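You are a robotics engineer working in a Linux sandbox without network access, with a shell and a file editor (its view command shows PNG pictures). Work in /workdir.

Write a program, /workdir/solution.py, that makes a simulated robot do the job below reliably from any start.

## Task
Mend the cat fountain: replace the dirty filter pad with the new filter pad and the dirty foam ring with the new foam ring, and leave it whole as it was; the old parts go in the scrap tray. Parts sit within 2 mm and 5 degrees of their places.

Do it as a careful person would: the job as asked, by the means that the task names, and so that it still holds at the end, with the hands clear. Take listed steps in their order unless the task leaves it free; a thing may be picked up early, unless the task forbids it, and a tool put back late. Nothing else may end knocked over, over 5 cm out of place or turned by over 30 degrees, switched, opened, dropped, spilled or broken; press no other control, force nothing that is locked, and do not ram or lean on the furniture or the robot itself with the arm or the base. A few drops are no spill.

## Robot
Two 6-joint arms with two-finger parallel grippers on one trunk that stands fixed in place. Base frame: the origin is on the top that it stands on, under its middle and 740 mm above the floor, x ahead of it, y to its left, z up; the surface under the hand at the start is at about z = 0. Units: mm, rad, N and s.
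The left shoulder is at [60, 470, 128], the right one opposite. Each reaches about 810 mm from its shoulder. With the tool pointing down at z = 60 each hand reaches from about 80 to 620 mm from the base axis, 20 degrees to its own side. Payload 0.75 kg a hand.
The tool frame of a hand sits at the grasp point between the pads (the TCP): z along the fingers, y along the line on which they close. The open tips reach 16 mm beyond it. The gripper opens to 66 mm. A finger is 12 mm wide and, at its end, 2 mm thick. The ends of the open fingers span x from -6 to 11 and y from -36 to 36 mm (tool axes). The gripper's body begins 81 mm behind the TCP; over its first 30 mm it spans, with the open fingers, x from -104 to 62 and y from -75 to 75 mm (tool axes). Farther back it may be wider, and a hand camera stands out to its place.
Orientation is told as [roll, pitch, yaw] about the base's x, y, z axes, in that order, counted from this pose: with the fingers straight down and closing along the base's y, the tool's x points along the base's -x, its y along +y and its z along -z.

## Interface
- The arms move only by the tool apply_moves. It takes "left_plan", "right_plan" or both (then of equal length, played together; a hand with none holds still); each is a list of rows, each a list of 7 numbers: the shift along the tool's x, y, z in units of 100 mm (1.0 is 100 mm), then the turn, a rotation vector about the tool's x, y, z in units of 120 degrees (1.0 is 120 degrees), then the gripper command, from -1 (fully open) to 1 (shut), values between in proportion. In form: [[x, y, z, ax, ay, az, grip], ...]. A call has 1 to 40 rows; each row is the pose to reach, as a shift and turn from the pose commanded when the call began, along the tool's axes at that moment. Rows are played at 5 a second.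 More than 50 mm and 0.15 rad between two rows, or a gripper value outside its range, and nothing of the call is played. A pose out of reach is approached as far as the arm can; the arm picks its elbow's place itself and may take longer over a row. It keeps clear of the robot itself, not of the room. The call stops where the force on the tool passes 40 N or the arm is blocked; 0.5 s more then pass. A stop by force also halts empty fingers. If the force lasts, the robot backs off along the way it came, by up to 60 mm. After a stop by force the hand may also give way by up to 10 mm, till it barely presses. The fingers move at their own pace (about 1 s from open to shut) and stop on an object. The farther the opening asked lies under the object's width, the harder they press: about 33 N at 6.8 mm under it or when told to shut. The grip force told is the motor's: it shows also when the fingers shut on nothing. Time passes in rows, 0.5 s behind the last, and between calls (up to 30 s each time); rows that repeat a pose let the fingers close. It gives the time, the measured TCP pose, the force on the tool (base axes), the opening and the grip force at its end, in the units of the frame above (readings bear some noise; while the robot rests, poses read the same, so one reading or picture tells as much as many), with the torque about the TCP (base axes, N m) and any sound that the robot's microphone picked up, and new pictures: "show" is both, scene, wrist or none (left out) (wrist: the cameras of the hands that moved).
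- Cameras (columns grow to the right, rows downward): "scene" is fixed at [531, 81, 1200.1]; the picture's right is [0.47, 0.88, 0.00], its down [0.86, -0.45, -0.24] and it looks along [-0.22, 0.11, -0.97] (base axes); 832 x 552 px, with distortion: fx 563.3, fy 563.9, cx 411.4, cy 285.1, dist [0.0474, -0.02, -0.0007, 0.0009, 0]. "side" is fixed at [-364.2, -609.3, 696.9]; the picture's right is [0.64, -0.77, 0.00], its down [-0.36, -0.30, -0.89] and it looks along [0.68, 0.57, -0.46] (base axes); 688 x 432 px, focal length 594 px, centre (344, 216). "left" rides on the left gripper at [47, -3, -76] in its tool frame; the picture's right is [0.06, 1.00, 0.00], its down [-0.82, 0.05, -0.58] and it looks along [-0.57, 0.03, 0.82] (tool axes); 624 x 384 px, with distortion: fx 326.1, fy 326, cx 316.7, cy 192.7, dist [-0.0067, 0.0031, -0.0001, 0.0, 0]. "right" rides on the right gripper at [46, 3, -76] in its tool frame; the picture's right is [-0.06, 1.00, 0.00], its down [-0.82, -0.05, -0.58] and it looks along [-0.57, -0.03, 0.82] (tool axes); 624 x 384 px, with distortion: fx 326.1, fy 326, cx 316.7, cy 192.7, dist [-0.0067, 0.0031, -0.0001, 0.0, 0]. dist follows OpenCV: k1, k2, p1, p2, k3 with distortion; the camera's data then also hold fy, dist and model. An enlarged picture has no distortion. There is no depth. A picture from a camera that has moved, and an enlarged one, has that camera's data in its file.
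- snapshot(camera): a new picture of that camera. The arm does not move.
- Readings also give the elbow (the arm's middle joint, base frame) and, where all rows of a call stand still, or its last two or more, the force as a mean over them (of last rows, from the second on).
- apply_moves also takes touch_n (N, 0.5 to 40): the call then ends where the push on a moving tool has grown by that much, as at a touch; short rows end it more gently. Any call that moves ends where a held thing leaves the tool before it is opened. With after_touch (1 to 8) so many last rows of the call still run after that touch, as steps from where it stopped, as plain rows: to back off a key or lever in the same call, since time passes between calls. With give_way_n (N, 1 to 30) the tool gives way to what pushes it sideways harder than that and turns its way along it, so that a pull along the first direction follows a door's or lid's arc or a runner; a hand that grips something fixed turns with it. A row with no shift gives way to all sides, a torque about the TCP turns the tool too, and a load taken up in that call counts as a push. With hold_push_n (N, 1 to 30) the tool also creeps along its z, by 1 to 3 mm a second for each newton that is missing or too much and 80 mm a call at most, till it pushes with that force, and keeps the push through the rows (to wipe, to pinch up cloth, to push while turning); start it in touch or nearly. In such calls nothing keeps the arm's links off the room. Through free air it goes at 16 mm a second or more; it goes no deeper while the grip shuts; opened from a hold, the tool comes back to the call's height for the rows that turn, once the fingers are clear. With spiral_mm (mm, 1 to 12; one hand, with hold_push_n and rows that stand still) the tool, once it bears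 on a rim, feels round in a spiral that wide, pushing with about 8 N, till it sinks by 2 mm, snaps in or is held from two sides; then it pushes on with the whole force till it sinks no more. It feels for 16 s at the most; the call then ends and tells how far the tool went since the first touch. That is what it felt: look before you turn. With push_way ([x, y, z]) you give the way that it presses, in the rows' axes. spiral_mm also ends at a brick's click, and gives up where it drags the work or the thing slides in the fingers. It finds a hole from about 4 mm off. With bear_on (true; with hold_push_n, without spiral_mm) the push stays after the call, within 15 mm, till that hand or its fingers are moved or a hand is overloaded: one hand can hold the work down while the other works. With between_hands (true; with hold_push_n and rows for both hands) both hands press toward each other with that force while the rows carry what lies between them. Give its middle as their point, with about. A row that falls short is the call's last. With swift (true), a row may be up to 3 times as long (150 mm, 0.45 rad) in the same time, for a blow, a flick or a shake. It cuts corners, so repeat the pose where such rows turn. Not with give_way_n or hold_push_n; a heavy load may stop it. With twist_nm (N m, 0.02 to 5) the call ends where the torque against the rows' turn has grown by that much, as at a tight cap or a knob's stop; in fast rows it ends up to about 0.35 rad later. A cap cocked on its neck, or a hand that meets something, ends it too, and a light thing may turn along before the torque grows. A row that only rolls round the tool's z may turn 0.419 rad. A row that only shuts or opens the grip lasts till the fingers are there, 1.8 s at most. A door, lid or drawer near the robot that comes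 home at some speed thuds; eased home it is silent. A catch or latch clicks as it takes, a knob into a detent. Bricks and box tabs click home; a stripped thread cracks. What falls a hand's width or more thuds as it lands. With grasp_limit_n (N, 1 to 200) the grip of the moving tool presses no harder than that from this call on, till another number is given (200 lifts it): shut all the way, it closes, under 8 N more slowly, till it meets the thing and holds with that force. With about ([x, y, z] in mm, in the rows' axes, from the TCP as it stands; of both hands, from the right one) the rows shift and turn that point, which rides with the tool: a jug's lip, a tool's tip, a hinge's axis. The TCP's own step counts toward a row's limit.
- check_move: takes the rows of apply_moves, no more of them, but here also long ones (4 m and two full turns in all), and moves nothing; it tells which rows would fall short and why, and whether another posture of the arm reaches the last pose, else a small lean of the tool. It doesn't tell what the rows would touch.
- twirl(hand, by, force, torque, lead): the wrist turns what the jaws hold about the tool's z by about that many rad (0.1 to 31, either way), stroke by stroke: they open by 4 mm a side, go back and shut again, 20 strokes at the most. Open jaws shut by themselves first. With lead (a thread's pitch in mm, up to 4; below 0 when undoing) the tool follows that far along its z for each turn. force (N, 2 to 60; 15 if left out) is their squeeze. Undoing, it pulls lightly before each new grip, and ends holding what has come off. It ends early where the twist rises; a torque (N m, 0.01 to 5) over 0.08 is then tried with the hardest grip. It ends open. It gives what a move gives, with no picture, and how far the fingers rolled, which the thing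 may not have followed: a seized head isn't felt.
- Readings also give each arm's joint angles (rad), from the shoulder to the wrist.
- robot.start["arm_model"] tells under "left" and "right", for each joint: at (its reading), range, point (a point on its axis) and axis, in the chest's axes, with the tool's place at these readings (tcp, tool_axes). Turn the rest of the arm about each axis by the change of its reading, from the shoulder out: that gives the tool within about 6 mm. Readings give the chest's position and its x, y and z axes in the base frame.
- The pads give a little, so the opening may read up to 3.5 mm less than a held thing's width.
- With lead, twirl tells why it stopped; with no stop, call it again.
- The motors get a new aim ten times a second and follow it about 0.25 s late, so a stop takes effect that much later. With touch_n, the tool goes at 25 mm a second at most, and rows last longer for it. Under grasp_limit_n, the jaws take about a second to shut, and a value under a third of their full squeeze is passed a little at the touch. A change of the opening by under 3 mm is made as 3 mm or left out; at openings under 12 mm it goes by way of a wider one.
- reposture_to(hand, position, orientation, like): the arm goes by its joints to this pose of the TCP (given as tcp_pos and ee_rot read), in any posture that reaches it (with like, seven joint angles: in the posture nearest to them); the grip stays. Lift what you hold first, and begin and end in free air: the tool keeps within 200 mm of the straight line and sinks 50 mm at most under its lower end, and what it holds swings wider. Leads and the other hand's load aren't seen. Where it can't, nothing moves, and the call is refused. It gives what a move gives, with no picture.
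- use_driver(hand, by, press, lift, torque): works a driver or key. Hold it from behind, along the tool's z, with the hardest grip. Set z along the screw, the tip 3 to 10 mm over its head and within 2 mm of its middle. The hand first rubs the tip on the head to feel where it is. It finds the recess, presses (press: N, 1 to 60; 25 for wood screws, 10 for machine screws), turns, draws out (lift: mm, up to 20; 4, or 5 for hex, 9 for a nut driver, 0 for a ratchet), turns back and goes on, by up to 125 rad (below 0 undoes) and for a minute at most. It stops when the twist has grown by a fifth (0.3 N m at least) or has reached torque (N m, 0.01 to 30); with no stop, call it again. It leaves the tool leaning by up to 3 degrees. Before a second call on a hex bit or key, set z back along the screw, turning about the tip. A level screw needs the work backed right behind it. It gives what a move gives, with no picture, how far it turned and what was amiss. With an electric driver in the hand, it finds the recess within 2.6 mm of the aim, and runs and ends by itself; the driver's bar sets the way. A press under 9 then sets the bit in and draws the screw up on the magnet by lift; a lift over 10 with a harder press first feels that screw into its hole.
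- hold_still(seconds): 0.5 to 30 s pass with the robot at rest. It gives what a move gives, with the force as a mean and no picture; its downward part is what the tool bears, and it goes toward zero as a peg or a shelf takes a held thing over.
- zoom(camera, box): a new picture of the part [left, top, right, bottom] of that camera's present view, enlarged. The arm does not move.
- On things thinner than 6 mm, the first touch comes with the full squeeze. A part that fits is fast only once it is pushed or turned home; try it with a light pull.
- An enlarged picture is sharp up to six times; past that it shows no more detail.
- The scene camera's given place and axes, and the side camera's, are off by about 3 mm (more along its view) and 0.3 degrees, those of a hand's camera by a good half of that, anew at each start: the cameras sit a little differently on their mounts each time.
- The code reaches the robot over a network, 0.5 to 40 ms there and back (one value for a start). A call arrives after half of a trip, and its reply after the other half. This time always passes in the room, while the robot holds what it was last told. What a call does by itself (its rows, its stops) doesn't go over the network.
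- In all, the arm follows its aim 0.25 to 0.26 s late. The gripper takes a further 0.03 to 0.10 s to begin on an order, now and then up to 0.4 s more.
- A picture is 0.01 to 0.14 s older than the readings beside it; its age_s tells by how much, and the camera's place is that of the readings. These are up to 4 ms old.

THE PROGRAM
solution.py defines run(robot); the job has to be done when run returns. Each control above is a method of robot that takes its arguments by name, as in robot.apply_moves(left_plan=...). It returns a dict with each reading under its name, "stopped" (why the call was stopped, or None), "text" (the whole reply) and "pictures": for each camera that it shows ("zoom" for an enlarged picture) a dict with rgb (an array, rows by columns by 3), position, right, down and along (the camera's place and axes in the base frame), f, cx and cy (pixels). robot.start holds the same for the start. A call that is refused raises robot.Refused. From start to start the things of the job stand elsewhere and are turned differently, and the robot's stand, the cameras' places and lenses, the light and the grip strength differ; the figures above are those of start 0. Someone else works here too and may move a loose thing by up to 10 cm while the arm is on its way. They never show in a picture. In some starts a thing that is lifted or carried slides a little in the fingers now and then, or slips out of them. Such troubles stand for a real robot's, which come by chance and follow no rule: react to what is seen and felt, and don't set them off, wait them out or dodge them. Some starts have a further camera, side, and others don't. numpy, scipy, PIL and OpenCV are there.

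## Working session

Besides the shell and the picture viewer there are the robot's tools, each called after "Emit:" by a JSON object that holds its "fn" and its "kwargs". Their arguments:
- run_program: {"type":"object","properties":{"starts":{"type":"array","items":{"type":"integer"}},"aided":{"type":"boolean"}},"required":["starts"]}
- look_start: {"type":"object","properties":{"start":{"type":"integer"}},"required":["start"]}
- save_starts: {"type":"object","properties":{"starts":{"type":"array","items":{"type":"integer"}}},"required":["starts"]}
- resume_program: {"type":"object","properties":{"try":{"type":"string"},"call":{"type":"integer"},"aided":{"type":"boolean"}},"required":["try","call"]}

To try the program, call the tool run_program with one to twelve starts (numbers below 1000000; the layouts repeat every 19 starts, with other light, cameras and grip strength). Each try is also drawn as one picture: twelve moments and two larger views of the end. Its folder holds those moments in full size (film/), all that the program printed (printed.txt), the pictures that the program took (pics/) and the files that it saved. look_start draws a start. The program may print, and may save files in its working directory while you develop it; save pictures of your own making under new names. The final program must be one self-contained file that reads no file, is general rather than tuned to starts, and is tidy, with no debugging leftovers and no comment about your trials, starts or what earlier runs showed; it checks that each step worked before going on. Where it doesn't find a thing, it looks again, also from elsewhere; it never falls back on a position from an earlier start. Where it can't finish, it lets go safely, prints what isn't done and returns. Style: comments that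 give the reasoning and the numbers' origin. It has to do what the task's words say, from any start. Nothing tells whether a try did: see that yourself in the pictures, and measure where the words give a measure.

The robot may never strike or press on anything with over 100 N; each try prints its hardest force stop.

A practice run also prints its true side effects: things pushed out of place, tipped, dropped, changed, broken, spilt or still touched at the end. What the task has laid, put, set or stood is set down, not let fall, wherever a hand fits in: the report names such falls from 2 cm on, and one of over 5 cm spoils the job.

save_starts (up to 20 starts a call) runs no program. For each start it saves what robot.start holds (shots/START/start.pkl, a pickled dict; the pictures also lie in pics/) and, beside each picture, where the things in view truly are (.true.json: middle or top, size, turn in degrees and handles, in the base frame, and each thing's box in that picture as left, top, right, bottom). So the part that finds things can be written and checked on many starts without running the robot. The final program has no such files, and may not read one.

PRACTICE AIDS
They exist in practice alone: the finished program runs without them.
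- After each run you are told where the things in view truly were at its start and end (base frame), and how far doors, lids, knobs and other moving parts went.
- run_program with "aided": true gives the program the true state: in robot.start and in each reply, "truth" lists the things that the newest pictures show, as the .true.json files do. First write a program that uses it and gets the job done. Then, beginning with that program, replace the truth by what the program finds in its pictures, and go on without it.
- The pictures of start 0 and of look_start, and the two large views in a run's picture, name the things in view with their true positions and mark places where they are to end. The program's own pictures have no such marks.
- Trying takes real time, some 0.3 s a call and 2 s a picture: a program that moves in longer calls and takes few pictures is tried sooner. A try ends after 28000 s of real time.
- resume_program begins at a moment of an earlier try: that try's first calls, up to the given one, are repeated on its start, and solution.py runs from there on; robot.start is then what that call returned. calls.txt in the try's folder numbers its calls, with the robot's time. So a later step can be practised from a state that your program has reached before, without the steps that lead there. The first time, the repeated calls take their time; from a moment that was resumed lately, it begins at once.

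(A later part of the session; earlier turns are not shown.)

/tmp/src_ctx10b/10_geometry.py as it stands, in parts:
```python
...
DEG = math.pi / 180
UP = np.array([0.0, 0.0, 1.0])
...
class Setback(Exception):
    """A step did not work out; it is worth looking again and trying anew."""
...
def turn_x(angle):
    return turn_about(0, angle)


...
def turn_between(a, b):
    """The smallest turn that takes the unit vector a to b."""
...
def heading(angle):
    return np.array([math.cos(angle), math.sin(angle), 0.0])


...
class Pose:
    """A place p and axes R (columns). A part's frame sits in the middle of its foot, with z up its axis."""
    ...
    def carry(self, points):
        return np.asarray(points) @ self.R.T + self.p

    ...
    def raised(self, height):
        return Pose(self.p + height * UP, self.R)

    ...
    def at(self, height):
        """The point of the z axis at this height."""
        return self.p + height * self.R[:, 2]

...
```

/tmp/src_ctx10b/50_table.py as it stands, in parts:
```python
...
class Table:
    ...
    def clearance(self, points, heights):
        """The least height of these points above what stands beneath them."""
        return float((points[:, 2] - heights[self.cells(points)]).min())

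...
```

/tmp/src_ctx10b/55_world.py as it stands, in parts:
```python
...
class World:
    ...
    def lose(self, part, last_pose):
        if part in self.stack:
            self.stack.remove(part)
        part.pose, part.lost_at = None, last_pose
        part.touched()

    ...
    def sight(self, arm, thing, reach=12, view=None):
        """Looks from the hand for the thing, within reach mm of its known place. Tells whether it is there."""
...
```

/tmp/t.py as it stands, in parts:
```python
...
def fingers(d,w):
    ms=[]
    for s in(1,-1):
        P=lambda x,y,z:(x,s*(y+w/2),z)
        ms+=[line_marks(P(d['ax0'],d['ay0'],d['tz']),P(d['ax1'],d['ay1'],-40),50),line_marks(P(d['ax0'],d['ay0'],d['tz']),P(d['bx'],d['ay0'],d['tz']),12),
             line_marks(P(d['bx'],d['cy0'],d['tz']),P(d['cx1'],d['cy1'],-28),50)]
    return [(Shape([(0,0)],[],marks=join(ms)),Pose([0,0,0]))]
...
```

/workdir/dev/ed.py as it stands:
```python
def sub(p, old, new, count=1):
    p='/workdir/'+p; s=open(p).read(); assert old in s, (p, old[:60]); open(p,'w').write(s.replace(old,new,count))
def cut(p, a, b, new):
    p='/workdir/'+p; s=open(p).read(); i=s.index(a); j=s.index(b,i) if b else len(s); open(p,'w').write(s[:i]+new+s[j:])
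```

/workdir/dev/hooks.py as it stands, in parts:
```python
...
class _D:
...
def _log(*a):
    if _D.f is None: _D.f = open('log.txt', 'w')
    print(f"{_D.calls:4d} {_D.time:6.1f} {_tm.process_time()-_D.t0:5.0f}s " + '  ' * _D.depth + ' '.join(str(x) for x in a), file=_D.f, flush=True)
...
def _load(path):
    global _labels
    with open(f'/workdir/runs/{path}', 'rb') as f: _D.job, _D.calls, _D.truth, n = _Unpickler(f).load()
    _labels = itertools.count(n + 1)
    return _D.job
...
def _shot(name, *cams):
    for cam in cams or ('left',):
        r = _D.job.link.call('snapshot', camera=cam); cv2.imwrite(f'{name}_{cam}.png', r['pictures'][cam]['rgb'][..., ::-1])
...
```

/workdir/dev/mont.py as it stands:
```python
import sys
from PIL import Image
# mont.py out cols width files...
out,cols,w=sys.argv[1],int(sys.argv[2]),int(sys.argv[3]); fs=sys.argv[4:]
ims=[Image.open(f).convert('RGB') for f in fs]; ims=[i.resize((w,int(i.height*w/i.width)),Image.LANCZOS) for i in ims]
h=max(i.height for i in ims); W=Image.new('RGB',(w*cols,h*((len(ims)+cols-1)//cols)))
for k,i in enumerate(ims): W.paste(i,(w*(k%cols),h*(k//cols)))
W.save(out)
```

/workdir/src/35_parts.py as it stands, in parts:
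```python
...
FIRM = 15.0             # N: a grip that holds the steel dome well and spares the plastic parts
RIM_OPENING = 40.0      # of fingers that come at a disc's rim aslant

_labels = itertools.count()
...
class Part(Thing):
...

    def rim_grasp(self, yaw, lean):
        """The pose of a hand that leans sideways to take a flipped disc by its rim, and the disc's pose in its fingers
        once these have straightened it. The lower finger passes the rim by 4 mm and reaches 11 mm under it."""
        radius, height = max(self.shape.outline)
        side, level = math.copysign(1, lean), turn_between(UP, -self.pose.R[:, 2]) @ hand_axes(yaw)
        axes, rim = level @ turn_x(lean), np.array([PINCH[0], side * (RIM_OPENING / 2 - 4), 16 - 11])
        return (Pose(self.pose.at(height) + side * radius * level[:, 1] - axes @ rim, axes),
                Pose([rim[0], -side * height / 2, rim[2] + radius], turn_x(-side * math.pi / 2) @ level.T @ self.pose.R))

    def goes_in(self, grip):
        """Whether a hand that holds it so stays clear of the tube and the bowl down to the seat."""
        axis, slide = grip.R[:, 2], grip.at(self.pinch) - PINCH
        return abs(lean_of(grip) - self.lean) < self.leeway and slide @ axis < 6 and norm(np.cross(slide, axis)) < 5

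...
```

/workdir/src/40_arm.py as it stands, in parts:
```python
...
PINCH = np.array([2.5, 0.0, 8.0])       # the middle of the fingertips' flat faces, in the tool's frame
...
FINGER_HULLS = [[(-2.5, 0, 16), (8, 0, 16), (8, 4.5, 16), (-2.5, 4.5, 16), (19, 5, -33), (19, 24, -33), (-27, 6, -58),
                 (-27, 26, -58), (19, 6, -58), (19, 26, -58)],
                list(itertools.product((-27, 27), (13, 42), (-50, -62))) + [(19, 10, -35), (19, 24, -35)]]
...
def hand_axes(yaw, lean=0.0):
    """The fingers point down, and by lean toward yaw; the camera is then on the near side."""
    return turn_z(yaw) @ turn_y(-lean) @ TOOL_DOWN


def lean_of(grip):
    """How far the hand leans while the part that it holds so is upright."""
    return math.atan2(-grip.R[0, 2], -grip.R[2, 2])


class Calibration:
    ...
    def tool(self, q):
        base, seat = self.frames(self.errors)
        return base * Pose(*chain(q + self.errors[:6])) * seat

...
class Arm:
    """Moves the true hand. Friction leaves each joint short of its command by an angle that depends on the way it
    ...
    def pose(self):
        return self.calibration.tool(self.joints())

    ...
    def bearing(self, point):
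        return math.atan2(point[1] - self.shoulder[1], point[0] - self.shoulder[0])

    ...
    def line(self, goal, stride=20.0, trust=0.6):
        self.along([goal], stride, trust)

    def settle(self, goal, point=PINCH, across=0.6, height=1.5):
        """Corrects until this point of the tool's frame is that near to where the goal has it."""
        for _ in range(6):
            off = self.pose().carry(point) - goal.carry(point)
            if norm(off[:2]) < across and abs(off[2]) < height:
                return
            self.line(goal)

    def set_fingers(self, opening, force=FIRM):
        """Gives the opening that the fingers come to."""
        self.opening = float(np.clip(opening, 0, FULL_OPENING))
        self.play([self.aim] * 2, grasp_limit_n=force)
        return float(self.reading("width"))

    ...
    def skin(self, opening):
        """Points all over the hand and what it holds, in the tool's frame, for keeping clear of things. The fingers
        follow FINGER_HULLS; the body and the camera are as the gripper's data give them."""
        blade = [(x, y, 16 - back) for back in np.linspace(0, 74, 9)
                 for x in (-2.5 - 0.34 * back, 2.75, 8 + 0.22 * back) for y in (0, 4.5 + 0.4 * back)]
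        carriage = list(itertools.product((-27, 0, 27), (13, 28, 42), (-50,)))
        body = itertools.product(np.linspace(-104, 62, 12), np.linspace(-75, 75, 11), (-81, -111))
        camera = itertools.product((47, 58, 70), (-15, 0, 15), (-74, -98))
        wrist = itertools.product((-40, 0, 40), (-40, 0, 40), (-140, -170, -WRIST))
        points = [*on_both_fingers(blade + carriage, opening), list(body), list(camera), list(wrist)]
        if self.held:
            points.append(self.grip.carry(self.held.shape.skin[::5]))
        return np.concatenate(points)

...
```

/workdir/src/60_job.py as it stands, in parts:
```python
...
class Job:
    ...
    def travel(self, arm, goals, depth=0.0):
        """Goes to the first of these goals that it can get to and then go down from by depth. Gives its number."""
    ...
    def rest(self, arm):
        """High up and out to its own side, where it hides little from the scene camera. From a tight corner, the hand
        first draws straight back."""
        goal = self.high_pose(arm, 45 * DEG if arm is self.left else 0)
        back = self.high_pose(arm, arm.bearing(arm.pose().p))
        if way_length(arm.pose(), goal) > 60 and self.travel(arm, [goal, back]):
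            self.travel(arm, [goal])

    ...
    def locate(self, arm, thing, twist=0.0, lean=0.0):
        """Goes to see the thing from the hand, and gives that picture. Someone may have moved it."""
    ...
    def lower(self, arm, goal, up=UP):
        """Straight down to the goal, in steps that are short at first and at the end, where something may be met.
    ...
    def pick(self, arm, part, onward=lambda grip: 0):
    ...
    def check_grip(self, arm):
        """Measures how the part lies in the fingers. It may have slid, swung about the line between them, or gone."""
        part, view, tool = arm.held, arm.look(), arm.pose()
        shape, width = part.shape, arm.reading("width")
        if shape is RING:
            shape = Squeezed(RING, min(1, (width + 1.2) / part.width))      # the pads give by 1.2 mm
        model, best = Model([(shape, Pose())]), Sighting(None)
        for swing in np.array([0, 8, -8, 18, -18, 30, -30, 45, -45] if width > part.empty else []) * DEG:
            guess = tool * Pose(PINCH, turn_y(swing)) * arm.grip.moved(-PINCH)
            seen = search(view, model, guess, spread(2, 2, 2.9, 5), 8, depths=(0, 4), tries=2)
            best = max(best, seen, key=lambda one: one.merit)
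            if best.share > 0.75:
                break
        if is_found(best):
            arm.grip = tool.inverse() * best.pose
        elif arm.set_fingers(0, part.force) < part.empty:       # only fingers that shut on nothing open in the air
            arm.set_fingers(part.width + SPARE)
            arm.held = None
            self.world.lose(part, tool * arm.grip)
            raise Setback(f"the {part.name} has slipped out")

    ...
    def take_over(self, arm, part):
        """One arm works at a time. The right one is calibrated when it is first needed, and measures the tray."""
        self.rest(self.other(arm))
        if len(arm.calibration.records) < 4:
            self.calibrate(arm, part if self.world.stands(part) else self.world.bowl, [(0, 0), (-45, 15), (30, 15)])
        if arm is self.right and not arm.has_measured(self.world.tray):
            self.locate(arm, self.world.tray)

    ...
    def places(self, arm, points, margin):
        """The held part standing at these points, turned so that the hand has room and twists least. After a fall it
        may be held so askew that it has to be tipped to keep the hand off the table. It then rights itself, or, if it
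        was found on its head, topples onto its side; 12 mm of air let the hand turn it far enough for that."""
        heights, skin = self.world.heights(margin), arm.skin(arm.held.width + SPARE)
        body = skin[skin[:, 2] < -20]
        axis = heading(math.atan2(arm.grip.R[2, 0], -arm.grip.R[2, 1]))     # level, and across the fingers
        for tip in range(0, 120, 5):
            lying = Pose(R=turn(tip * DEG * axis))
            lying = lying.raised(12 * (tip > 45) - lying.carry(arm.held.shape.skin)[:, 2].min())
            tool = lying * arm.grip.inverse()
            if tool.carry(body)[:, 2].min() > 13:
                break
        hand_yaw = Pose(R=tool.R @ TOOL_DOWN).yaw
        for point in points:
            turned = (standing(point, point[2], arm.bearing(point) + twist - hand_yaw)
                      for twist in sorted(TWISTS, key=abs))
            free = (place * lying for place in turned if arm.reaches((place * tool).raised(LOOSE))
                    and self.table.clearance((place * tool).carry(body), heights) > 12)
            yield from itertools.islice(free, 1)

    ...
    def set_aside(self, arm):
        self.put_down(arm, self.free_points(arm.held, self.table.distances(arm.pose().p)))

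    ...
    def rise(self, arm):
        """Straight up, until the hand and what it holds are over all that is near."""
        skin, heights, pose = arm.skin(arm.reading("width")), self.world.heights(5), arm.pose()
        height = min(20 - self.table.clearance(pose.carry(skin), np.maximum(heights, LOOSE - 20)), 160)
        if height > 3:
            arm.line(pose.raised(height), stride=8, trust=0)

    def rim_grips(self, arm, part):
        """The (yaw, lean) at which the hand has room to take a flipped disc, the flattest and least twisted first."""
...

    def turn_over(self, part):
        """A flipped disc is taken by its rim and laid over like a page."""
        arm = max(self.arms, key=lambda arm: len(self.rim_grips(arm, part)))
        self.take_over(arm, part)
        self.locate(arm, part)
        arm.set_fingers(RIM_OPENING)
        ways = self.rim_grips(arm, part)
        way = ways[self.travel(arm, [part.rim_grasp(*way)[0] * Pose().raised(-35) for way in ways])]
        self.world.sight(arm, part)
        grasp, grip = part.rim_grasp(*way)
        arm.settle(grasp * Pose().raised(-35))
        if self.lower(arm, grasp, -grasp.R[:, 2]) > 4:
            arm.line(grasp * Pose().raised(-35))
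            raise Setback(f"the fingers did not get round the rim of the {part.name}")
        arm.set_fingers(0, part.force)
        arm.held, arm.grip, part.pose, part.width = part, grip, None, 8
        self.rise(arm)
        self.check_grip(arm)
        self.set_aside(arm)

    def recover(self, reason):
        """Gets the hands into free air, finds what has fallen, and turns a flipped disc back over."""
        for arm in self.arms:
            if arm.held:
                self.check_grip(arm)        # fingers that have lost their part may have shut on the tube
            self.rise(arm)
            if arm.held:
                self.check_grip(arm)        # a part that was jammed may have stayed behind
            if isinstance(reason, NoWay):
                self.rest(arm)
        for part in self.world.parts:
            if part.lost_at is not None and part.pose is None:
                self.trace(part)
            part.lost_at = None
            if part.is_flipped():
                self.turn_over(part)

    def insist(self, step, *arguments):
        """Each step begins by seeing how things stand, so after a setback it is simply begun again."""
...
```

```bash
cd /workdir; cat > /tmp/e.py <<'EOF'
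import sys; sys.path.insert(0,'dev')
from ed import *
sub('src/35_parts.py', '''RIM_OPENING = 40.0      # of fingers that come at a disc's rim aslant
''', '''RIM_HEIGHT = 8.0        # about the same for all three discs: holder, pad and dome
RIM_OPENING = 40.0      # of fingers that come at such a rim aslant
''', 1)
cut('src/35_parts.py', '    def rim_grasp(self, yaw, lean):', '    def goes_in(self, grip):', '''    def rim_grasp(self, yaw, lean):
        """The pose of a hand that leans sideways to take a flipped disc by its rim, and the disc's pose in its fingers
        once these have straightened it. The lower finger passes the rim by 4 mm; its tip, 16 mm beyond the TCP, goes
        11 mm under it."""
        radius, height = max(self.shape.outline)
        side, level = math.copysign(1, lean), turn_between(UP, -self.pose.R[:, 2]) @ hand_axes(yaw)
        axes, rim = level @ turn_x(lean), np.array([PINCH[0], side * (RIM_OPENING / 2 - 4), 16 - 11])
        straightened = turn_x(-side * math.pi / 2) @ level.T @ self.pose.R
        return (Pose(self.pose.at(height) + side * radius * level[:, 1] - axes @ rim, axes),
                Pose([rim[0], -side * height / 2, rim[2] + radius], straightened))

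''')
cut('src/60_job.py', '    def turn_over(self, part):', '    def recover(self, reason):', '''    def turn_over(self, part):
        """A flipped disc is taken by its rim and laid over like a page."""
        arm = max(self.arms, key=lambda arm: len(self.rim_grips(arm, part)))
        self.take_over(arm, part)
        self.locate(arm, part)
        arm.set_fingers(RIM_OPENING)
        ways, back = self.rim_grips(arm, part), Pose().raised(-35)      # the last 35 mm go along the fingers
        way = ways[self.travel(arm, [part.rim_grasp(*way)[0] * back for way in ways])]
        self.world.sight(arm, part)
        grasp, grip = part.rim_grasp(*way)
        arm.settle(grasp * back)
        if self.lower(arm, grasp, -grasp.R[:, 2]) > 4:
            arm.line(grasp * back)
            raise Setback(f"the fingers did not get round the rim of the {part.name}")
        arm.set_fingers(0, part.force)
        arm.held, arm.grip, part.pose, part.width = part, grip, None, RIM_HEIGHT
        self.rise(arm)
        self.check_grip(arm)
        self.set_aside(arm)

''')
sub('src/60_job.py', '''        """Measures how the part lies in the fingers. It may have slid, swung about the line between them, or gone."""
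''', '''        """Measures how the part lies in the fingers. It may have slid, swung about the line between them, or gone. A
        disc that is held by its rim shows only edge on, so there the fingers' width has to tell."""
''', 1)
sub('src/60_job.py', "45, -45] if width > part.empty else []) * DEG:", "45, -45] if width > part.core else []) * DEG:", 1)
sub('src/60_job.py', '''        """One arm works at a time. The right one is calibrated when it is first needed, and measures the tray."""
''', '''        """One arm works at a time. The right one is calibrated when it is first needed, on something that stands
        upright, and measures the tray."""
''', 1)
sub('src/60_job.py', '''        """The held part standing at these points, turned so that the hand has room and twists least. After a fall it
        may be held so askew that it has to be tipped to keep the hand off the table. It then rights itself, or, if it
        was found on its head, topples onto its side; 12 mm of air let the hand turn it far enough for that."""
''', '''        """The held part standing at these points, turned so that the hand has room and twists least. After a fall it
        may be held so askew, or by its rim, that it has to be tipped to keep the hand off the table. It then rights
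        itself, or, if it is held by its foot, topples onto its side; 12 mm of air let the hand turn it far enough."""
''', 1)
sub('src/40_arm.py', '''        follow FINGER_HULLS; the body and the camera are as the gripper's data give them."""
''', '''        follow FINGER_HULLS; the body and the camera are as the gripper's data give them. The wrist, 80 mm thick, comes
        near the table when the hand leans far."""
''', 1)
EOF
python3 /tmp/e.py; awk 'length>120 {print FILENAME": "FNR}' src/*.py; sed -n 80,200p dev/hooks.py | cut -c1-200
cat > /tmp/exp_flip2.py <<'EOF'

def _adopt(job):
    """brings a checkpoint of an older build up to date"""
    fresh = World(job.link, [a.shoulder for a in job.arms])
    for old, new in zip(job.world.parts + [job.world.bowl, job.world.tray], fresh.parts + [fresh.bowl, fresh.tray]):
        old.shape = new.shape
        old.__dict__.pop('empty', None)
        for k, v in new.__dict__.items(): old.__dict__.setdefault(k, v)
    job.link.readings = job.link.robot.start
_sf = Arm.set_fingers
def _sf2(self, *a, **k):
    r = _sf(self, *a, **k)
    if getattr(_D, 'film', 0): _shot(f'f{_D.calls:04d}', 'scene', self.side)
    return r
Arm.set_fingers = _sf2
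_to = Job.turn_over
def _to2(self, *a):
    _D.film = 1
    try: return _to(self, *a)
    finally: _D.film = 0
Job.turn_over = _to2
def _flip(job, part):
    arm = job.left
    job.rest(job.right)
    home = part.pose
    job.grips = lambda arm, part, onward: [(arm.bearing(part.pose.p), -45 * DEG), (arm.bearing(part.pose.p), 45 * DEG)][1:]
    job.pick(arm, part)
    del job.grips
    arm.set_fingers(0, 35)
    b = arm.bearing(home.p)
    arm.line(Pose(home.p + 150 * UP, hand_axes(b, 45 * DEG)))
    arm.line(Pose(home.p + 150 * UP + 25 * heading(b) * _SGN, hand_axes(b, 0)))
    arm.line(Pose(home.p + 150 * UP + 25 * heading(b) * _SGN, hand_axes(b, -_LEAN * DEG)))
    job.check_grip(arm)
    low = (arm.pose() * arm.grip).carry(part.shape.skin)[:, 2].min()
    arm.line(arm.pose().raised(12 - low))
    _log('tilt', (arm.pose() * arm.grip).tilt / DEG)
    _shot(f'g{_D.calls:04d}', 'scene', 'left')
    last = arm.pose() * arm.grip
    arm.set_fingers(66); arm.held = None
    job.world.lose(part, last)
    arm.line(arm.pose() * Pose().raised(-60))
    _shot(f'g{_D.calls:04d}', 'scene', 'left')
_SGN, _LEAN = 0, 65
def experiment(robot):
    job = _load(_CK); _adopt(job)
    for name in _WHAT:
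        part = getattr(job.world, name)
        _flip(job, part)
        job.insist(job.recover, Setback('test'))
        job.insist(job.park, part)
EOF
(cat /tmp/exp_flip2.py; echo "_CK, _WHAT = '060_start620003/ck/302.pkl', ['dome', 'holder', 'new_pad']") > /tmp/x.py; ./build.sh /tmp/x.py; grep -n "def hand_axes" -A6 src/10_geometry.py
```

```text
_trace(Arm, 'along', lambda s, r, c, *a, **k: f"{_fmt(c[-1])} {_off(s, c[-1])}", quiet=True)
_follow = Arm.follow
def _fol(self, poses, *a, **k):
    q0, a0 = self.joints(), self.aim
    try: return _follow(self, poses, *a, **k)
    finally:
        with open('joints.pkl', 'ab') as f: _pk.dump(dict(call=_D.calls, side=self.side, q0=q0, aim0=a0, want=self.calibration.joints(poses[-1]), aim=self.aim, q=self.joints(), rows=len(poses), path=n
Arm.follow = _fol
_tc = Arm.take_command
def _take(self, aim):
    p, t = self.pose(), _D.time; _tc(self, aim); _log('SYNC', self.pose().p - p.p, turn_vector(self.pose().R @ p.R.T) / DEG, round(_D.time - t, 1))
Arm.take_command = _take
_trace(Arm, 'set_fingers', lambda s, r, *a, **k: f"{a} -> {r} gf{s.reading('gripper_force')}", quiet=True)
_trace(Calibration, 'add', lambda s, r, q, seen, t, h: f"{r} {_fmt(seen)} label{t.label} cost{s.cost:.0f} n{len(s.records)} place{s.places.get(t.label)}", quiet=True)
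_trace(World, 'sight', lambda s, r, arm, thing, *a, **k: f"{r} {_fmt(thing.pose)} {_true(thing)}")
_fused = fused
def fused(s, g, d):
    s = list(s); r = _fused(s, g, d); s and _log('GAUGE', [_fmt(x) for x in s], _fmt(r), 'dz', round(r.p[2] - g.p[2], 2)); return r
_trace(World, 'gauge', lambda s, r, arm, thing, *a, **k: f"{_fmt(thing.pose)} {_true(thing)}")
_trace(World, 'discover', lambda s, r, view, thing, *a, **k: f"{r} {_fmt(thing.pose)} {_true(thing)}")
_trace(World, 'trace', lambda s, r, view, thing, *a, **k: f"{r} {_fmt(thing.pose)} {_true(thing)}")
_trace(Arm, 'can_follow', lambda s, r, *a, **k: '' if r else 'REJECT ' + _D.text[:150], quiet=True)
_trace(Job, 'check_grip', lambda s, r, arm: f"grip pinch{arm.grip.at(arm.held.pinch)-PINCH} axis{arm.grip.R[:,2]/DEG} {_true(arm.held)}")
_trace(Job, 'lower', lambda s, r, *a, **k: _fmt(r))
for _n in [n for n, v in vars(Job).items() if callable(v) and n not in ('__init__', 'check_grip', 'lower', 'travel', 'viewpoints', 'places', 'seat_for', 'survey', 'grips', 'routes', 'views', 'other', 
_recover = Job.recover
def _rec(self, reason):
    _D.rec = getattr(_D, 'rec', 0) + 1
    if _D.rec < 6:
        for cam in ('scene', 'left'):
            r = self.link.call('snapshot', camera=cam); cv2.imwrite(f'rec{_D.rec}_{cam}.png', r['pictures'][cam]['rgb'][..., ::-1])
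    return _recover(self, reason)
Job.recover = _rec
_jinit = Job.__init__
def _job_init(self, robot): _D.job = self; _jinit(self, robot)
Job.__init__ = _job_init
# ---- checkpoints
_G = globals()
_SHARED = {id(v): k for k, v in list(_G.items()) if isinstance(v, (Shape, type)) and (isinstance(v, Shape) or v.__module__ == Job.__module__)}
class _Pickler(_pk.Pickler):
    def persistent_id(self, o):
        if o is _D.robot: return 'robot'
        return _SHARED.get(id(o))
class _Unpickler(_pk.Unpickler):
    def persistent_load(self, k): return _D.robot if k == 'robot' else _G[k]
def _save():
    _os.makedirs('ck', exist_ok=True)
    link = _D.job.link; keep = link.readings
    link.readings = {k: v for k, v in keep.items() if k not in ('pictures', 'truth')}
    with open(f'ck/{_D.calls}.pkl', 'wb') as f: _Pickler(f).dump((_D.job, _D.calls, _D.truth, next(_labels)))
    link.readings = keep
def _load(path):
    global _labels
    with open(f'/workdir/runs/{path}', 'rb') as f: _D.job, _D.calls, _D.truth, n = _Unpickler(f).load()
    _labels = itertools.count(n + 1)
    return _D.job
for _n in ('insist', 'thread', 'put_down', 'trace'):
    def _wrap(f):
        def g(self, *a, **k): _save(); return f(self, *a, **k)
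        return g
    setattr(Job, _n, _wrap(getattr(Job, _n)))
def _shot(name, *cams):
    for cam in cams or ('left',):
        r = _D.job.link.call('snapshot', camera=cam); cv2.imwrite(f'{name}_{cam}.png', r['pictures'][cam]['rgb'][..., ::-1])
_run = run
def run(robot):
    _D.truth.update({t['name']: t for t in robot.start.get('truth') or [] if 'top' not in t})
    _D.robot = robot
    try: _G.get('experiment', _run)(robot)
    except Exception:
        _log(_tb.format_exc()); print(_tb.format_exc().splitlines()[-1][-120:])
    print('calls', _D.calls, 'time', round(_D.time), 'cpu', round(_tm.process_time() - _D.t0))
2304 solution.py
```

Emit:
{"fn": "resume_program", "kwargs": {"try": "060_start620003", "call": 302, "aided": true}}

```text
start 620003: the program ran to its end; ended at 432 s after 6 calls; force stops 0; side effects: none; picture: runs/063_start620003/film.png
truly, at the start (base frame, mm): cat fountain bowl middle [185.0, 95.0, 69.0], turned -90.0 degrees; foam ring middle [213.0, 261.0, 13.0], turned -168.0 degrees; filter pad middle [283.0, 533.0, 11.0], turned 51.0 degrees; steel dome middle [185.0, 95.0, 98.0], turned -90.0 degrees; flower spout middle [185.0, 95.0, 139.0], turned -90.0 degrees; scrap tray top [390.0, -120.0, 4.0], turned -90.0 degrees; leaflet middle [540.0, 243.0, 133.0], turned -91.0 degrees
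truly, at the end (base frame, mm): cat fountain bowl middle [185.0, 95.0, 69.0], turned -90.0 degrees; foam ring middle [213.0, 261.0, 13.0], turned -168.0 degrees; pump cage middle [185.0, 95.0, 37.0], turned -90.0 degrees; filter holder middle [467.0, 598.0, 17.0], turned -4.0 degrees; filter pad middle [283.0, 533.0, 11.0], turned 51.0 degrees; steel dome middle [327.0, 350.0, 24.0], turned -47.0 degrees; flower spout middle [331.0, 140.0, 17.0], turned -40.0 degrees; dirty filter pad middle [389.0, -160.0, 15.0], turned -136.0 degrees; scrap tray top [390.0, -120.0, 4.0], turned -90.0 degrees; leaflet middle [540.0, 243.0, 133.0], turned -91.0 degrees
<run_path>.NoWay: the left arm has no way there
calls 308 time 432 cpu 0
```

```bash
cd /workdir; grep -n "def hand_axes" -A5 src/10_geometry.py; grep -n "^LOWEST\|^HIGHEST" src/*.py; cat runs/063*/log.txt | cut -c1-180 | grep -v search | tail -22
```

```text
src/40_arm.py:10:LOWEST = np.array([-2.95, -1.75, -1.2, -2.9, 0.15, -2.9])       # the ranges, less a margin; the elbow never quite
src/40_arm.py:11:HIGHEST = np.array([2.95, 1.17, 1.48, 2.9, 2.14, 2.9])          # straightens, and the wrist stays bent
 308  431.5     0s   SYNC [-0.1  0.   0. ] [ 0. -0.  0.] 0.7
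 308  431.5     0s !! pick NoWay the left arm has no way there
 308  431.5     0s Traceback (most recent call last):
  File "solution.py", line 2249, in run
    try: _G.get('experiment', _run)(robot)
         ~~~~~~~~~~~~~~~~~~~~~~~~~~^^^^^^^
  File "solution.py", line 2301, in experiment
    _flip(job, part)
    ~~~~~^^^^^^^^^^^
  File "solution.py", line 2279, in _flip
    job.pick(arm, part)
    ~~~~~~~~^^^^^^^^^^^
  File "solution.py", line 2129, in g
    try: r = f(self, *a, **k)
             ~^^^^^^^^^^^^^^^
  File "solution.py", line 1719, in pick
    grip = grips[self.travel(arm, [part.grasp(*grip).raised(hover) for grip in grips], hover)]
                 ~~~~~~~~~~~^^^^^^^^^^^^^^^^^^^^^^^^^^^^^^^^^^^^^^^^^^^^^^^^^^^^^^^^^^^^^^^^^
  File "solution.py", line 1543, in travel
    raise NoWay(f"the {arm.side} arm has no way there")
<run_path>.NoWay: the left arm has no way there
```

```bash
cd /workdir; python3 - <<'EOF'
s=open('/tmp/exp_flip2.py').read()
a=s.index('def _flip(job, part):'); b=s.index('def experiment')
s=s[:a]+'''def _flip(job, part):
    arm = job.left
    job.rest(job.right)
    home = part.pose
    heights = job.world.heights(5, but=part); skin = arm.skin(50); body = skin[skin[:, 2] < -20]
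    job.grips = lambda arm, part, onward: [(arm.bearing(part.pose.p) + t * DEG, l * DEG) for l in (-50, 45, -40) for t in (0, 30, -30, 60, -60, 90, -90)
        if job.table.clearance(part.grasp(arm.bearing(part.pose.p) + t * DEG, l * DEG).carry(body), heights) > 8]
    job.pick(arm, part)
    del job.grips
    arm.set_fingers(0, 35)
    b = arm.bearing(home.p)
    l0 = lean_of(arm.grip)
    goals = []
    for t in (0, 30, -30, 60, -60, 90, -90, 120, -120):
        for total in (125, 115):
            axes = hand_axes(b + t * DEG, l0 - np.sign(l0) * total * DEG)
            pp = Pose(np.zeros(3), axes) * arm.grip
            pts = pp.carry(part.shape.skin)
            mid = pp.at(part.shape.height); tool = Pose(np.r_[home.p[:2] - mid[:2], 14 - pts[:, 2].min()], axes)
            if job.table.clearance(tool.carry(body), heights) > 8: goals.append(tool.raised(50))
    job.travel(arm, goals, 50)
    job.check_grip(arm)
    low = (arm.pose() * arm.grip).carry(part.shape.skin)[:, 2].min()
    arm.line(arm.pose().raised(14 - low))
    _log('tilt', (arm.pose() * arm.grip).tilt / DEG)
    _shot(f'g{_D.calls:04d}', 'scene', 'left')
    last = arm.pose() * arm.grip
    arm.set_fingers(66); arm.held = None
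    job.world.lose(part, last)
    arm.line(arm.pose() * Pose().raised(-70))
    _shot(f'g{_D.calls:04d}', 'scene', 'left')
'''+s[b:]
open('/tmp/exp_flip2.py','w').write(s)
EOF
grep -n "hand_axes(yaw" -A6 src/10_geometry.py src/30_vision.py | head -12; (cat /tmp/exp_flip2.py; echo "_CK, _WHAT = '060_start620003/ck/302.pkl', ['dome', 'holder', 'new_pad']") > /tmp/x.py; ./build.sh /tmp/x.py
```

```text
2312 solution.py
```

Emit:
{"fn": "resume_program", "kwargs": {"try": "060_start620003", "call": 302, "aided": true}}

```text
start 620003: the program ran to its end; ended at 1406 s after 555 calls; force stops 0; side effects: cf dome is still touched; picture: runs/064_start620003/film.png
truly, at the start (base frame, mm): cat fountain bowl middle [185.0, 95.0, 69.0], turned -90.0 degrees; foam ring middle [213.0, 261.0, 13.0], turned -168.0 degrees; filter pad middle [283.0, 533.0, 11.0], turned 51.0 degrees; steel dome middle [185.0, 95.0, 98.0], turned -90.0 degrees; flower spout middle [185.0, 95.0, 139.0], turned -90.0 degrees; scrap tray top [390.0, -120.0, 4.0], turned -90.0 degrees; leaflet middle [540.0, 243.0, 133.0], turned -91.0 degrees
truly, at the end (base frame, mm): cat fountain bowl middle [185.0, 95.0, 69.0], turned -90.0 degrees; foam ring middle [213.0, 261.0, 13.0], turned -168.0 degrees; pump cage middle [185.0, 95.0, 37.0], turned -90.0 degrees; filter holder middle [467.0, 598.0, 17.0], turned -4.0 degrees; filter pad middle [283.0, 533.0, 11.0], turned 51.0 degrees; steel dome middle [99.0, 271.0, 49.0], turned 155.0 degrees; flower spout middle [331.0, 140.0, 17.0], turned -40.0 degrees; dirty filter pad middle [389.0, -160.0, 15.0], turned -136.0 degrees; scrap tray top [390.0, -120.0, 4.0], turned -90.0 degrees
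 arm was stopped: stopped in row 4 (left hand): the held thing left the tool; the commanded pose is now the measured one
calls 857 time 1406 cpu 2175
```

```bash
cd /workdir; dev/lg 064 302 520 'search|SYNC|GAUGE|SUPPORT|along|add True| rest |locate|sight ' | cut -c1-190 | head -70; ls runs/064*/*.png | xargs -n1 basename | head -30 | tr '\n' ' '
```

```text
302 pick left steel dome
306 = True <[330.86 350.01 0.] tilt0.0 yaw-23.7> true[327. 350. 24.] foot0.0 tilt0 yaw-47.0
307 set_fingers (50.0,) -> 48.6 gf0.1
311 = True <[330.71 349.95 0.] tilt0.0 yaw-23.7> true[327. 350. 24.] foot0.0 tilt0 yaw-47.0
314 lower left <H[331.53 342.26 44.23] lean50.0 yaw-84> [0. 0. 1.]
321 = 0.00
322 set_fingers (0, 15.0) -> 27.4 gf12.7
322 lift left steel dome -1.46
323 check_grip left
324 = grip pinch[0.35 0.05 -0.91] axis[43.73 -0.31 -37.02] true[327. 351. 46.] foot20.0 tilt1 yaw-47.0
325 set_fingers (0, 35) -> 27.4 gf25.9
328 check_grip left
329 = grip pinch[0.36 0.04 -0.75] axis[43.7 -0.32 -37.06] true[348. 353. 133.] foot15.0 tilt115 yaw124.0
330 tilt 114.29567778479591
333 TRUTH leaflet [540. 243. 133.] -91.0 -> [545. 242. 133.] -92.0 tilt 0
333 set_fingers (66,) -> 65.9 gf0.2
334 TRUTH steel dome [377. 373. 40.] 125.0 -> [362. 360. 27.] 144.0 tilt 151
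334 TRUTH leaflet [545. 242. 133.] -92.0 -> [547. 242. 133.] -92.0 tilt 0
336 TRUTH steel dome [362. 360. 27.] 144.0 -> [363. 361. 28.] 142.0 tilt 151
336 insist . test
338 recover test
338 rise left
338 rise right
338 trace steel dome
339 TRUTH steel dome [364. 361. 28.] 142.0 -> [361. 360. 28.] 145.0 tilt 151
341 TRUTH steel dome [361. 360. 28.] 145.0 -> [362. 361. 27.] 144.0 tilt 151
343 set_fingers (66.0,) -> 65.9 gf0.0
355 trace (v006,v007,v008) steel dome [384.8 367.84] 89.50
355 = False None true[362. 361. 27.] foot-47.0 tilt151 yaw144.0
356 set_fingers (66.0,) -> 65.9 gf0.1
368 trace (v009,v010,v011) steel dome [373.51 355.79 93.93] 130
368 = True <H[371. 350.91 46.64] lean29.2 yaw167> true[362. 361. 27.] foot-47.0 tilt151 yaw144.0
368 turn_over steel dome
368 rim_grips left steel dome
368 rim_grips right steel dome
368 take_over left steel dome
372 = True <H[369.75 350.8 49.07] lean29.7 yaw167> true[362. 361. 27.] foot-47.0 tilt151 yaw144.0
373 set_fingers (40.0,) -> 41.4 gf0.1
375 rim_grips left steel dome
379 = True <H[370.72 351.38 48.79] lean28.7 yaw167> true[362. 361. 27.] foot-47.0 tilt151 yaw144.0
382 lower left <H[365.91 428.17 96.21] lean63.0 yaw17> [-0.1 0.89 0.45]
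389 = 0.00
390 TRUTH steel dome [362. 361. 27.] 144.0 -> [369. 351. 27.] 139.0 tilt 151
390 set_fingers (0, 15.0) -> 0.0 gf4.4
392 rise left
393 check_grip left
395 set_fingers (0, 15.0) -> 0.0 gf4.1
398 set_fingers (30.0,) -> 29.9 gf0.0
400 !! check_grip Setback the steel dome has slipped out
400 !! turn_over Setback the steel dome has slipped out
400 !! recover Setback the steel dome has slipped out
402 recover the steel dome has slipped out
402 rise left
402 rise right
402 trace steel dome
407 set_fingers (66.0,) -> 65.9 gf0.1
419 trace (v016,v017,v018) steel dome [390.39 357.63] 89.50
419 = True <H[378.4 341.66 47.2] lean29.2 yaw157> true[370. 352. 27.] foot-47.0 tilt151 yaw138.0
419 turn_over steel dome
419 rim_grips left steel dome
419 rim_grips right steel dome
419 take_over left steel dome
423 = True <H[377.4 342.19 49.17] lean29.8 yaw157> true[370. 352. 27.] foot-47.0 tilt151 yaw138.0
424 set_fingers (40.0,) -> 40.0 gf0.1
426 rim_grips left steel dome
430 = True <H[378.52 341.72 48.81] lean28.6 yaw157> true[370. 352. 27.] foot-47.0 tilt151 yaw138.0
433 lower left <H[373.98 417.92 97.23] lean62.4 yaw14> [-0.09 0.88 0.46]
440 = 0.00
441 TRUTH steel dome [370. 352. 27.] 138.0 -> [376. 342. 27.] 135.0 tilt 151
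441 set_fingers (0, 15.0) -> 0.0 gf8.9
f0373_left.png f0373_scene.png f0390_left.png f0390_scene.png f0395_left.png f0395_scene.png f0398_left.png f0398_scene.png f0424_left.png f0424_scene.png f0441_left.png f0441_scene.png f0446_left.png f0446_scene.png f0449_left.png f0449_scene.png f0475_left.png f0475_scene.png f0490_left.png f0490_scene.png f0495_left.png f0495_scene.png f0498_left.png f0498_scene.png f0524_left.png f0524_scene.png f0541_left.png f0541_scene.png f0546_left.png f0546_scene.png xargs: basename: terminated by signal 13
```

```bash
cd /workdir; r=runs/064_start620003; python3 dev/mont.py /tmp/m.png 2 700 $r/f0373_left.png $r/f0390_left.png $r/f0373_scene.png $r/f0390_scene.png;  dev/lg 064 374 392 'search|SYNC|GAUGE|SUPPORT' | cut -c1-190 | head -30; dev/lg 064 442 860 'search|SYNC|GAUGE|SUPPORT|along|add True| rest |locate|sight |rim_grips|rise|trace|recover|take_over|= True|lower|turn_over|check_grip' | cut -c1-150 | head -60
```

```text
375 rim_grips left steel dome
378 along <H[361.69 457.39 114.41] lean61.9 yaw17> off[0.27 0.24 -0.7] [0.51 -0.03 -0.3] F[2.3 0.5 3.7] w41.4
378 sight left steel dome
379 = True <H[370.72 351.38 48.79] lean28.7 yaw167> true[362. 361. 27.] foot-47.0 tilt151 yaw144.0
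380 along <H[362.39 459.17 112.08] lean63.0 yaw17> off[-0.82 0.39 -1.53] [0.14 0.48 -0.15] F[-0.4 -1.7 2.7] w41.4
381 along <H[362.39 459.17 112.08] lean63.0 yaw17> off[-1.13 0.35 -0.22] [-0.28 0.22 -0.09] F[7.3 4.6 -3.3] w41.4
382 along <H[362.39 459.17 112.08] lean63.0 yaw17> off[-0.02 0.42 -0.03] [-0.26 0.1 0.08] F[-1.4 -0.1 -4.4] w41.4
382 lower left <H[365.91 428.17 96.21] lean63.0 yaw17> [-0.1 0.89 0.45]
383 along <H[362.75 455.94 110.43] lean63.0 yaw17> off[1.22 0.56 0.29] [0.25 -0.11 -0.16] F[6.3 5. -1.1] w41.4
384 along <H[363.15 452.4 108.62] lean63.0 yaw17> off[0.31 0.97 0.73] [0.1 -0.04 -0.04] F[6.8 4.4 -0.9] w41.4
385 along <H[363.56 448.86 106.81] lean63.0 yaw17> off[0.24 1.3 -0.41] [-0.05 0.01 0.59] F[1.1 2.3 4.9] w41.4
386 along <H[364.16 443.55 104.09] lean63.0 yaw17> off[0.42 -0.79 -0.17] [-0.06 -0.08 0.23] F[0.7 1.7 3.8] w41.4
387 along <H[365.07 435.58 100.] lean63.0 yaw17> off[-0.88 0.46 0.25] [0.05 0.14 0.2] F[2.4 2.8 3.7] w41.4
388 along <H[365.71 429.94 97.12] lean63.0 yaw17> off[-0.61 -0.16 1.06] [0.07 -0.12 0.19] F[1.2 2.2 4.3] w41.4
389 along <H[365.91 428.17 96.21] lean63.0 yaw17> off[0.09 -0.1 1.26] [0.24 -0.39 0.05] F[-5.9 -1.3 2.7] w41.4
389 = 0.00
390 TRUTH steel dome [362. 361. 27.] 144.0 -> [369. 351. 27.] 139.0 tilt 151
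390 set_fingers (0, 15.0) -> 0.0 gf4.4
392 rise left
446 set_fingers (0, 15.0) -> 0.0 gf8.7
449 set_fingers (30.0,) -> 29.9 gf0.0
458 set_fingers (66.0,) -> 65.9 gf0.0
475 set_fingers (40.0,) -> 41.4 gf0.0
489 = 0.00
490 TRUTH steel dome [376. 342. 27.] 135.0 -> [380. 330. 27.] 133.0 tilt 151
490 set_fingers (0, 15.0) -> 0.0 gf4.5
495 set_fingers (0, 15.0) -> 0.0 gf4.3
498 set_fingers (30.0,) -> 29.9 gf0.2
507 set_fingers (66.0,) -> 65.9 gf0.0
524 set_fingers (40.0,) -> 41.4 gf0.0
540 = 0.00
541 TRUTH steel dome [380. 330. 27.] 133.0 -> [382. 319. 28.] 133.0 tilt 151
541 set_fingers (0, 15.0) -> 0.0 gf0.1
546 set_fingers (0, 15.0) -> 0.0 gf0.1
549 set_fingers (30.0,) -> 30.2 gf0.1
558 set_fingers (66.0,) -> 65.9 gf0.0
575 set_fingers (40.0,) -> 40.0 gf0.0
590 = 0.00
591 TRUTH steel dome [382. 319. 28.] 133.0 -> [383. 304. 28.] 133.0 tilt 150
591 set_fingers (0, 15.0) -> 0.0 gf20.7
596 set_fingers (0, 15.0) -> 0.0 gf20.3
599 set_fingers (30.0,) -> 29.9 gf0.0
606 set_fingers (66.0,) -> 65.9 gf0.1
623 set_fingers (40.0,) -> 40.3 gf0.1
637 = 0.00
638 TRUTH steel dome [383. 304. 28.] 133.0 -> [383. 291. 28.] 132.0 tilt 150
638 set_fingers (0, 15.0) -> 0.0 gf7.1
643 set_fingers (0, 15.0) -> 0.0 gf6.5
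646 set_fingers (30.0,) -> 29.9 gf0.2
653 set_fingers (66.0,) -> 65.9 gf0.1
670 set_fingers (40.0,) -> 40.0 gf0.1
685 = 0.00
686 TRUTH steel dome [383. 291. 28.] 132.0 -> [381. 277. 28.] 135.0 tilt 150
686 set_fingers (0, 15.0) -> 0.0 gf20.0
691 set_fingers (0, 15.0) -> 0.0 gf20.5
694 set_fingers (30.0,) -> 29.9 gf0.0
701 set_fingers (66.0,) -> 65.9 gf0.2
718 set_fingers (40.0,) -> 38.9 gf0.1
734 = 0.00
735 TRUTH steel dome [381. 276. 28.] 135.0 -> [381. 265. 28.] 135.0 tilt 150
735 set_fingers (0, 15.0) -> 0.0 gf1.3
740 set_fingers (0, 15.0) -> 0.0 gf1.4
743 set_fingers (30.0,) -> 29.9 gf0.0
750 set_fingers (66.0,) -> 65.9 gf0.1
767 set_fingers (40.0,) -> 40.0 gf0.1
783 = 0.00
784 TRUTH steel dome [381. 264. 28.] 135.0 -> [381. 261. 26.] 130.0 tilt 168
784 set_fingers (0, 15.0) -> 0.0 gf6.9
786 TRUTH steel dome [381. 261. 26.] 130.0 -> [380. 263. 25.] 130.0 tilt 174
789 set_fingers (0, 15.0) -> 0.0 gf6.0
792 set_fingers (30.0,) -> 29.9 gf0.0
799 set_fingers (66.0,) -> 65.9 gf0.0
816 set_fingers (40.0,) -> 40.0 gf0.0
834 = 0.00
835 set_fingers (0, 15.0) -> 10.8 gf13.2
840 set_fingers (0, 15.0) -> 12.2 gf15.9
842 = grip pinch[0. 37. 82.] axis[0. 57.3 0.] true[377. 283. 86.] foot-2.0 tilt144 yaw136.0
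842 set_aside left
842 put_down left .
```

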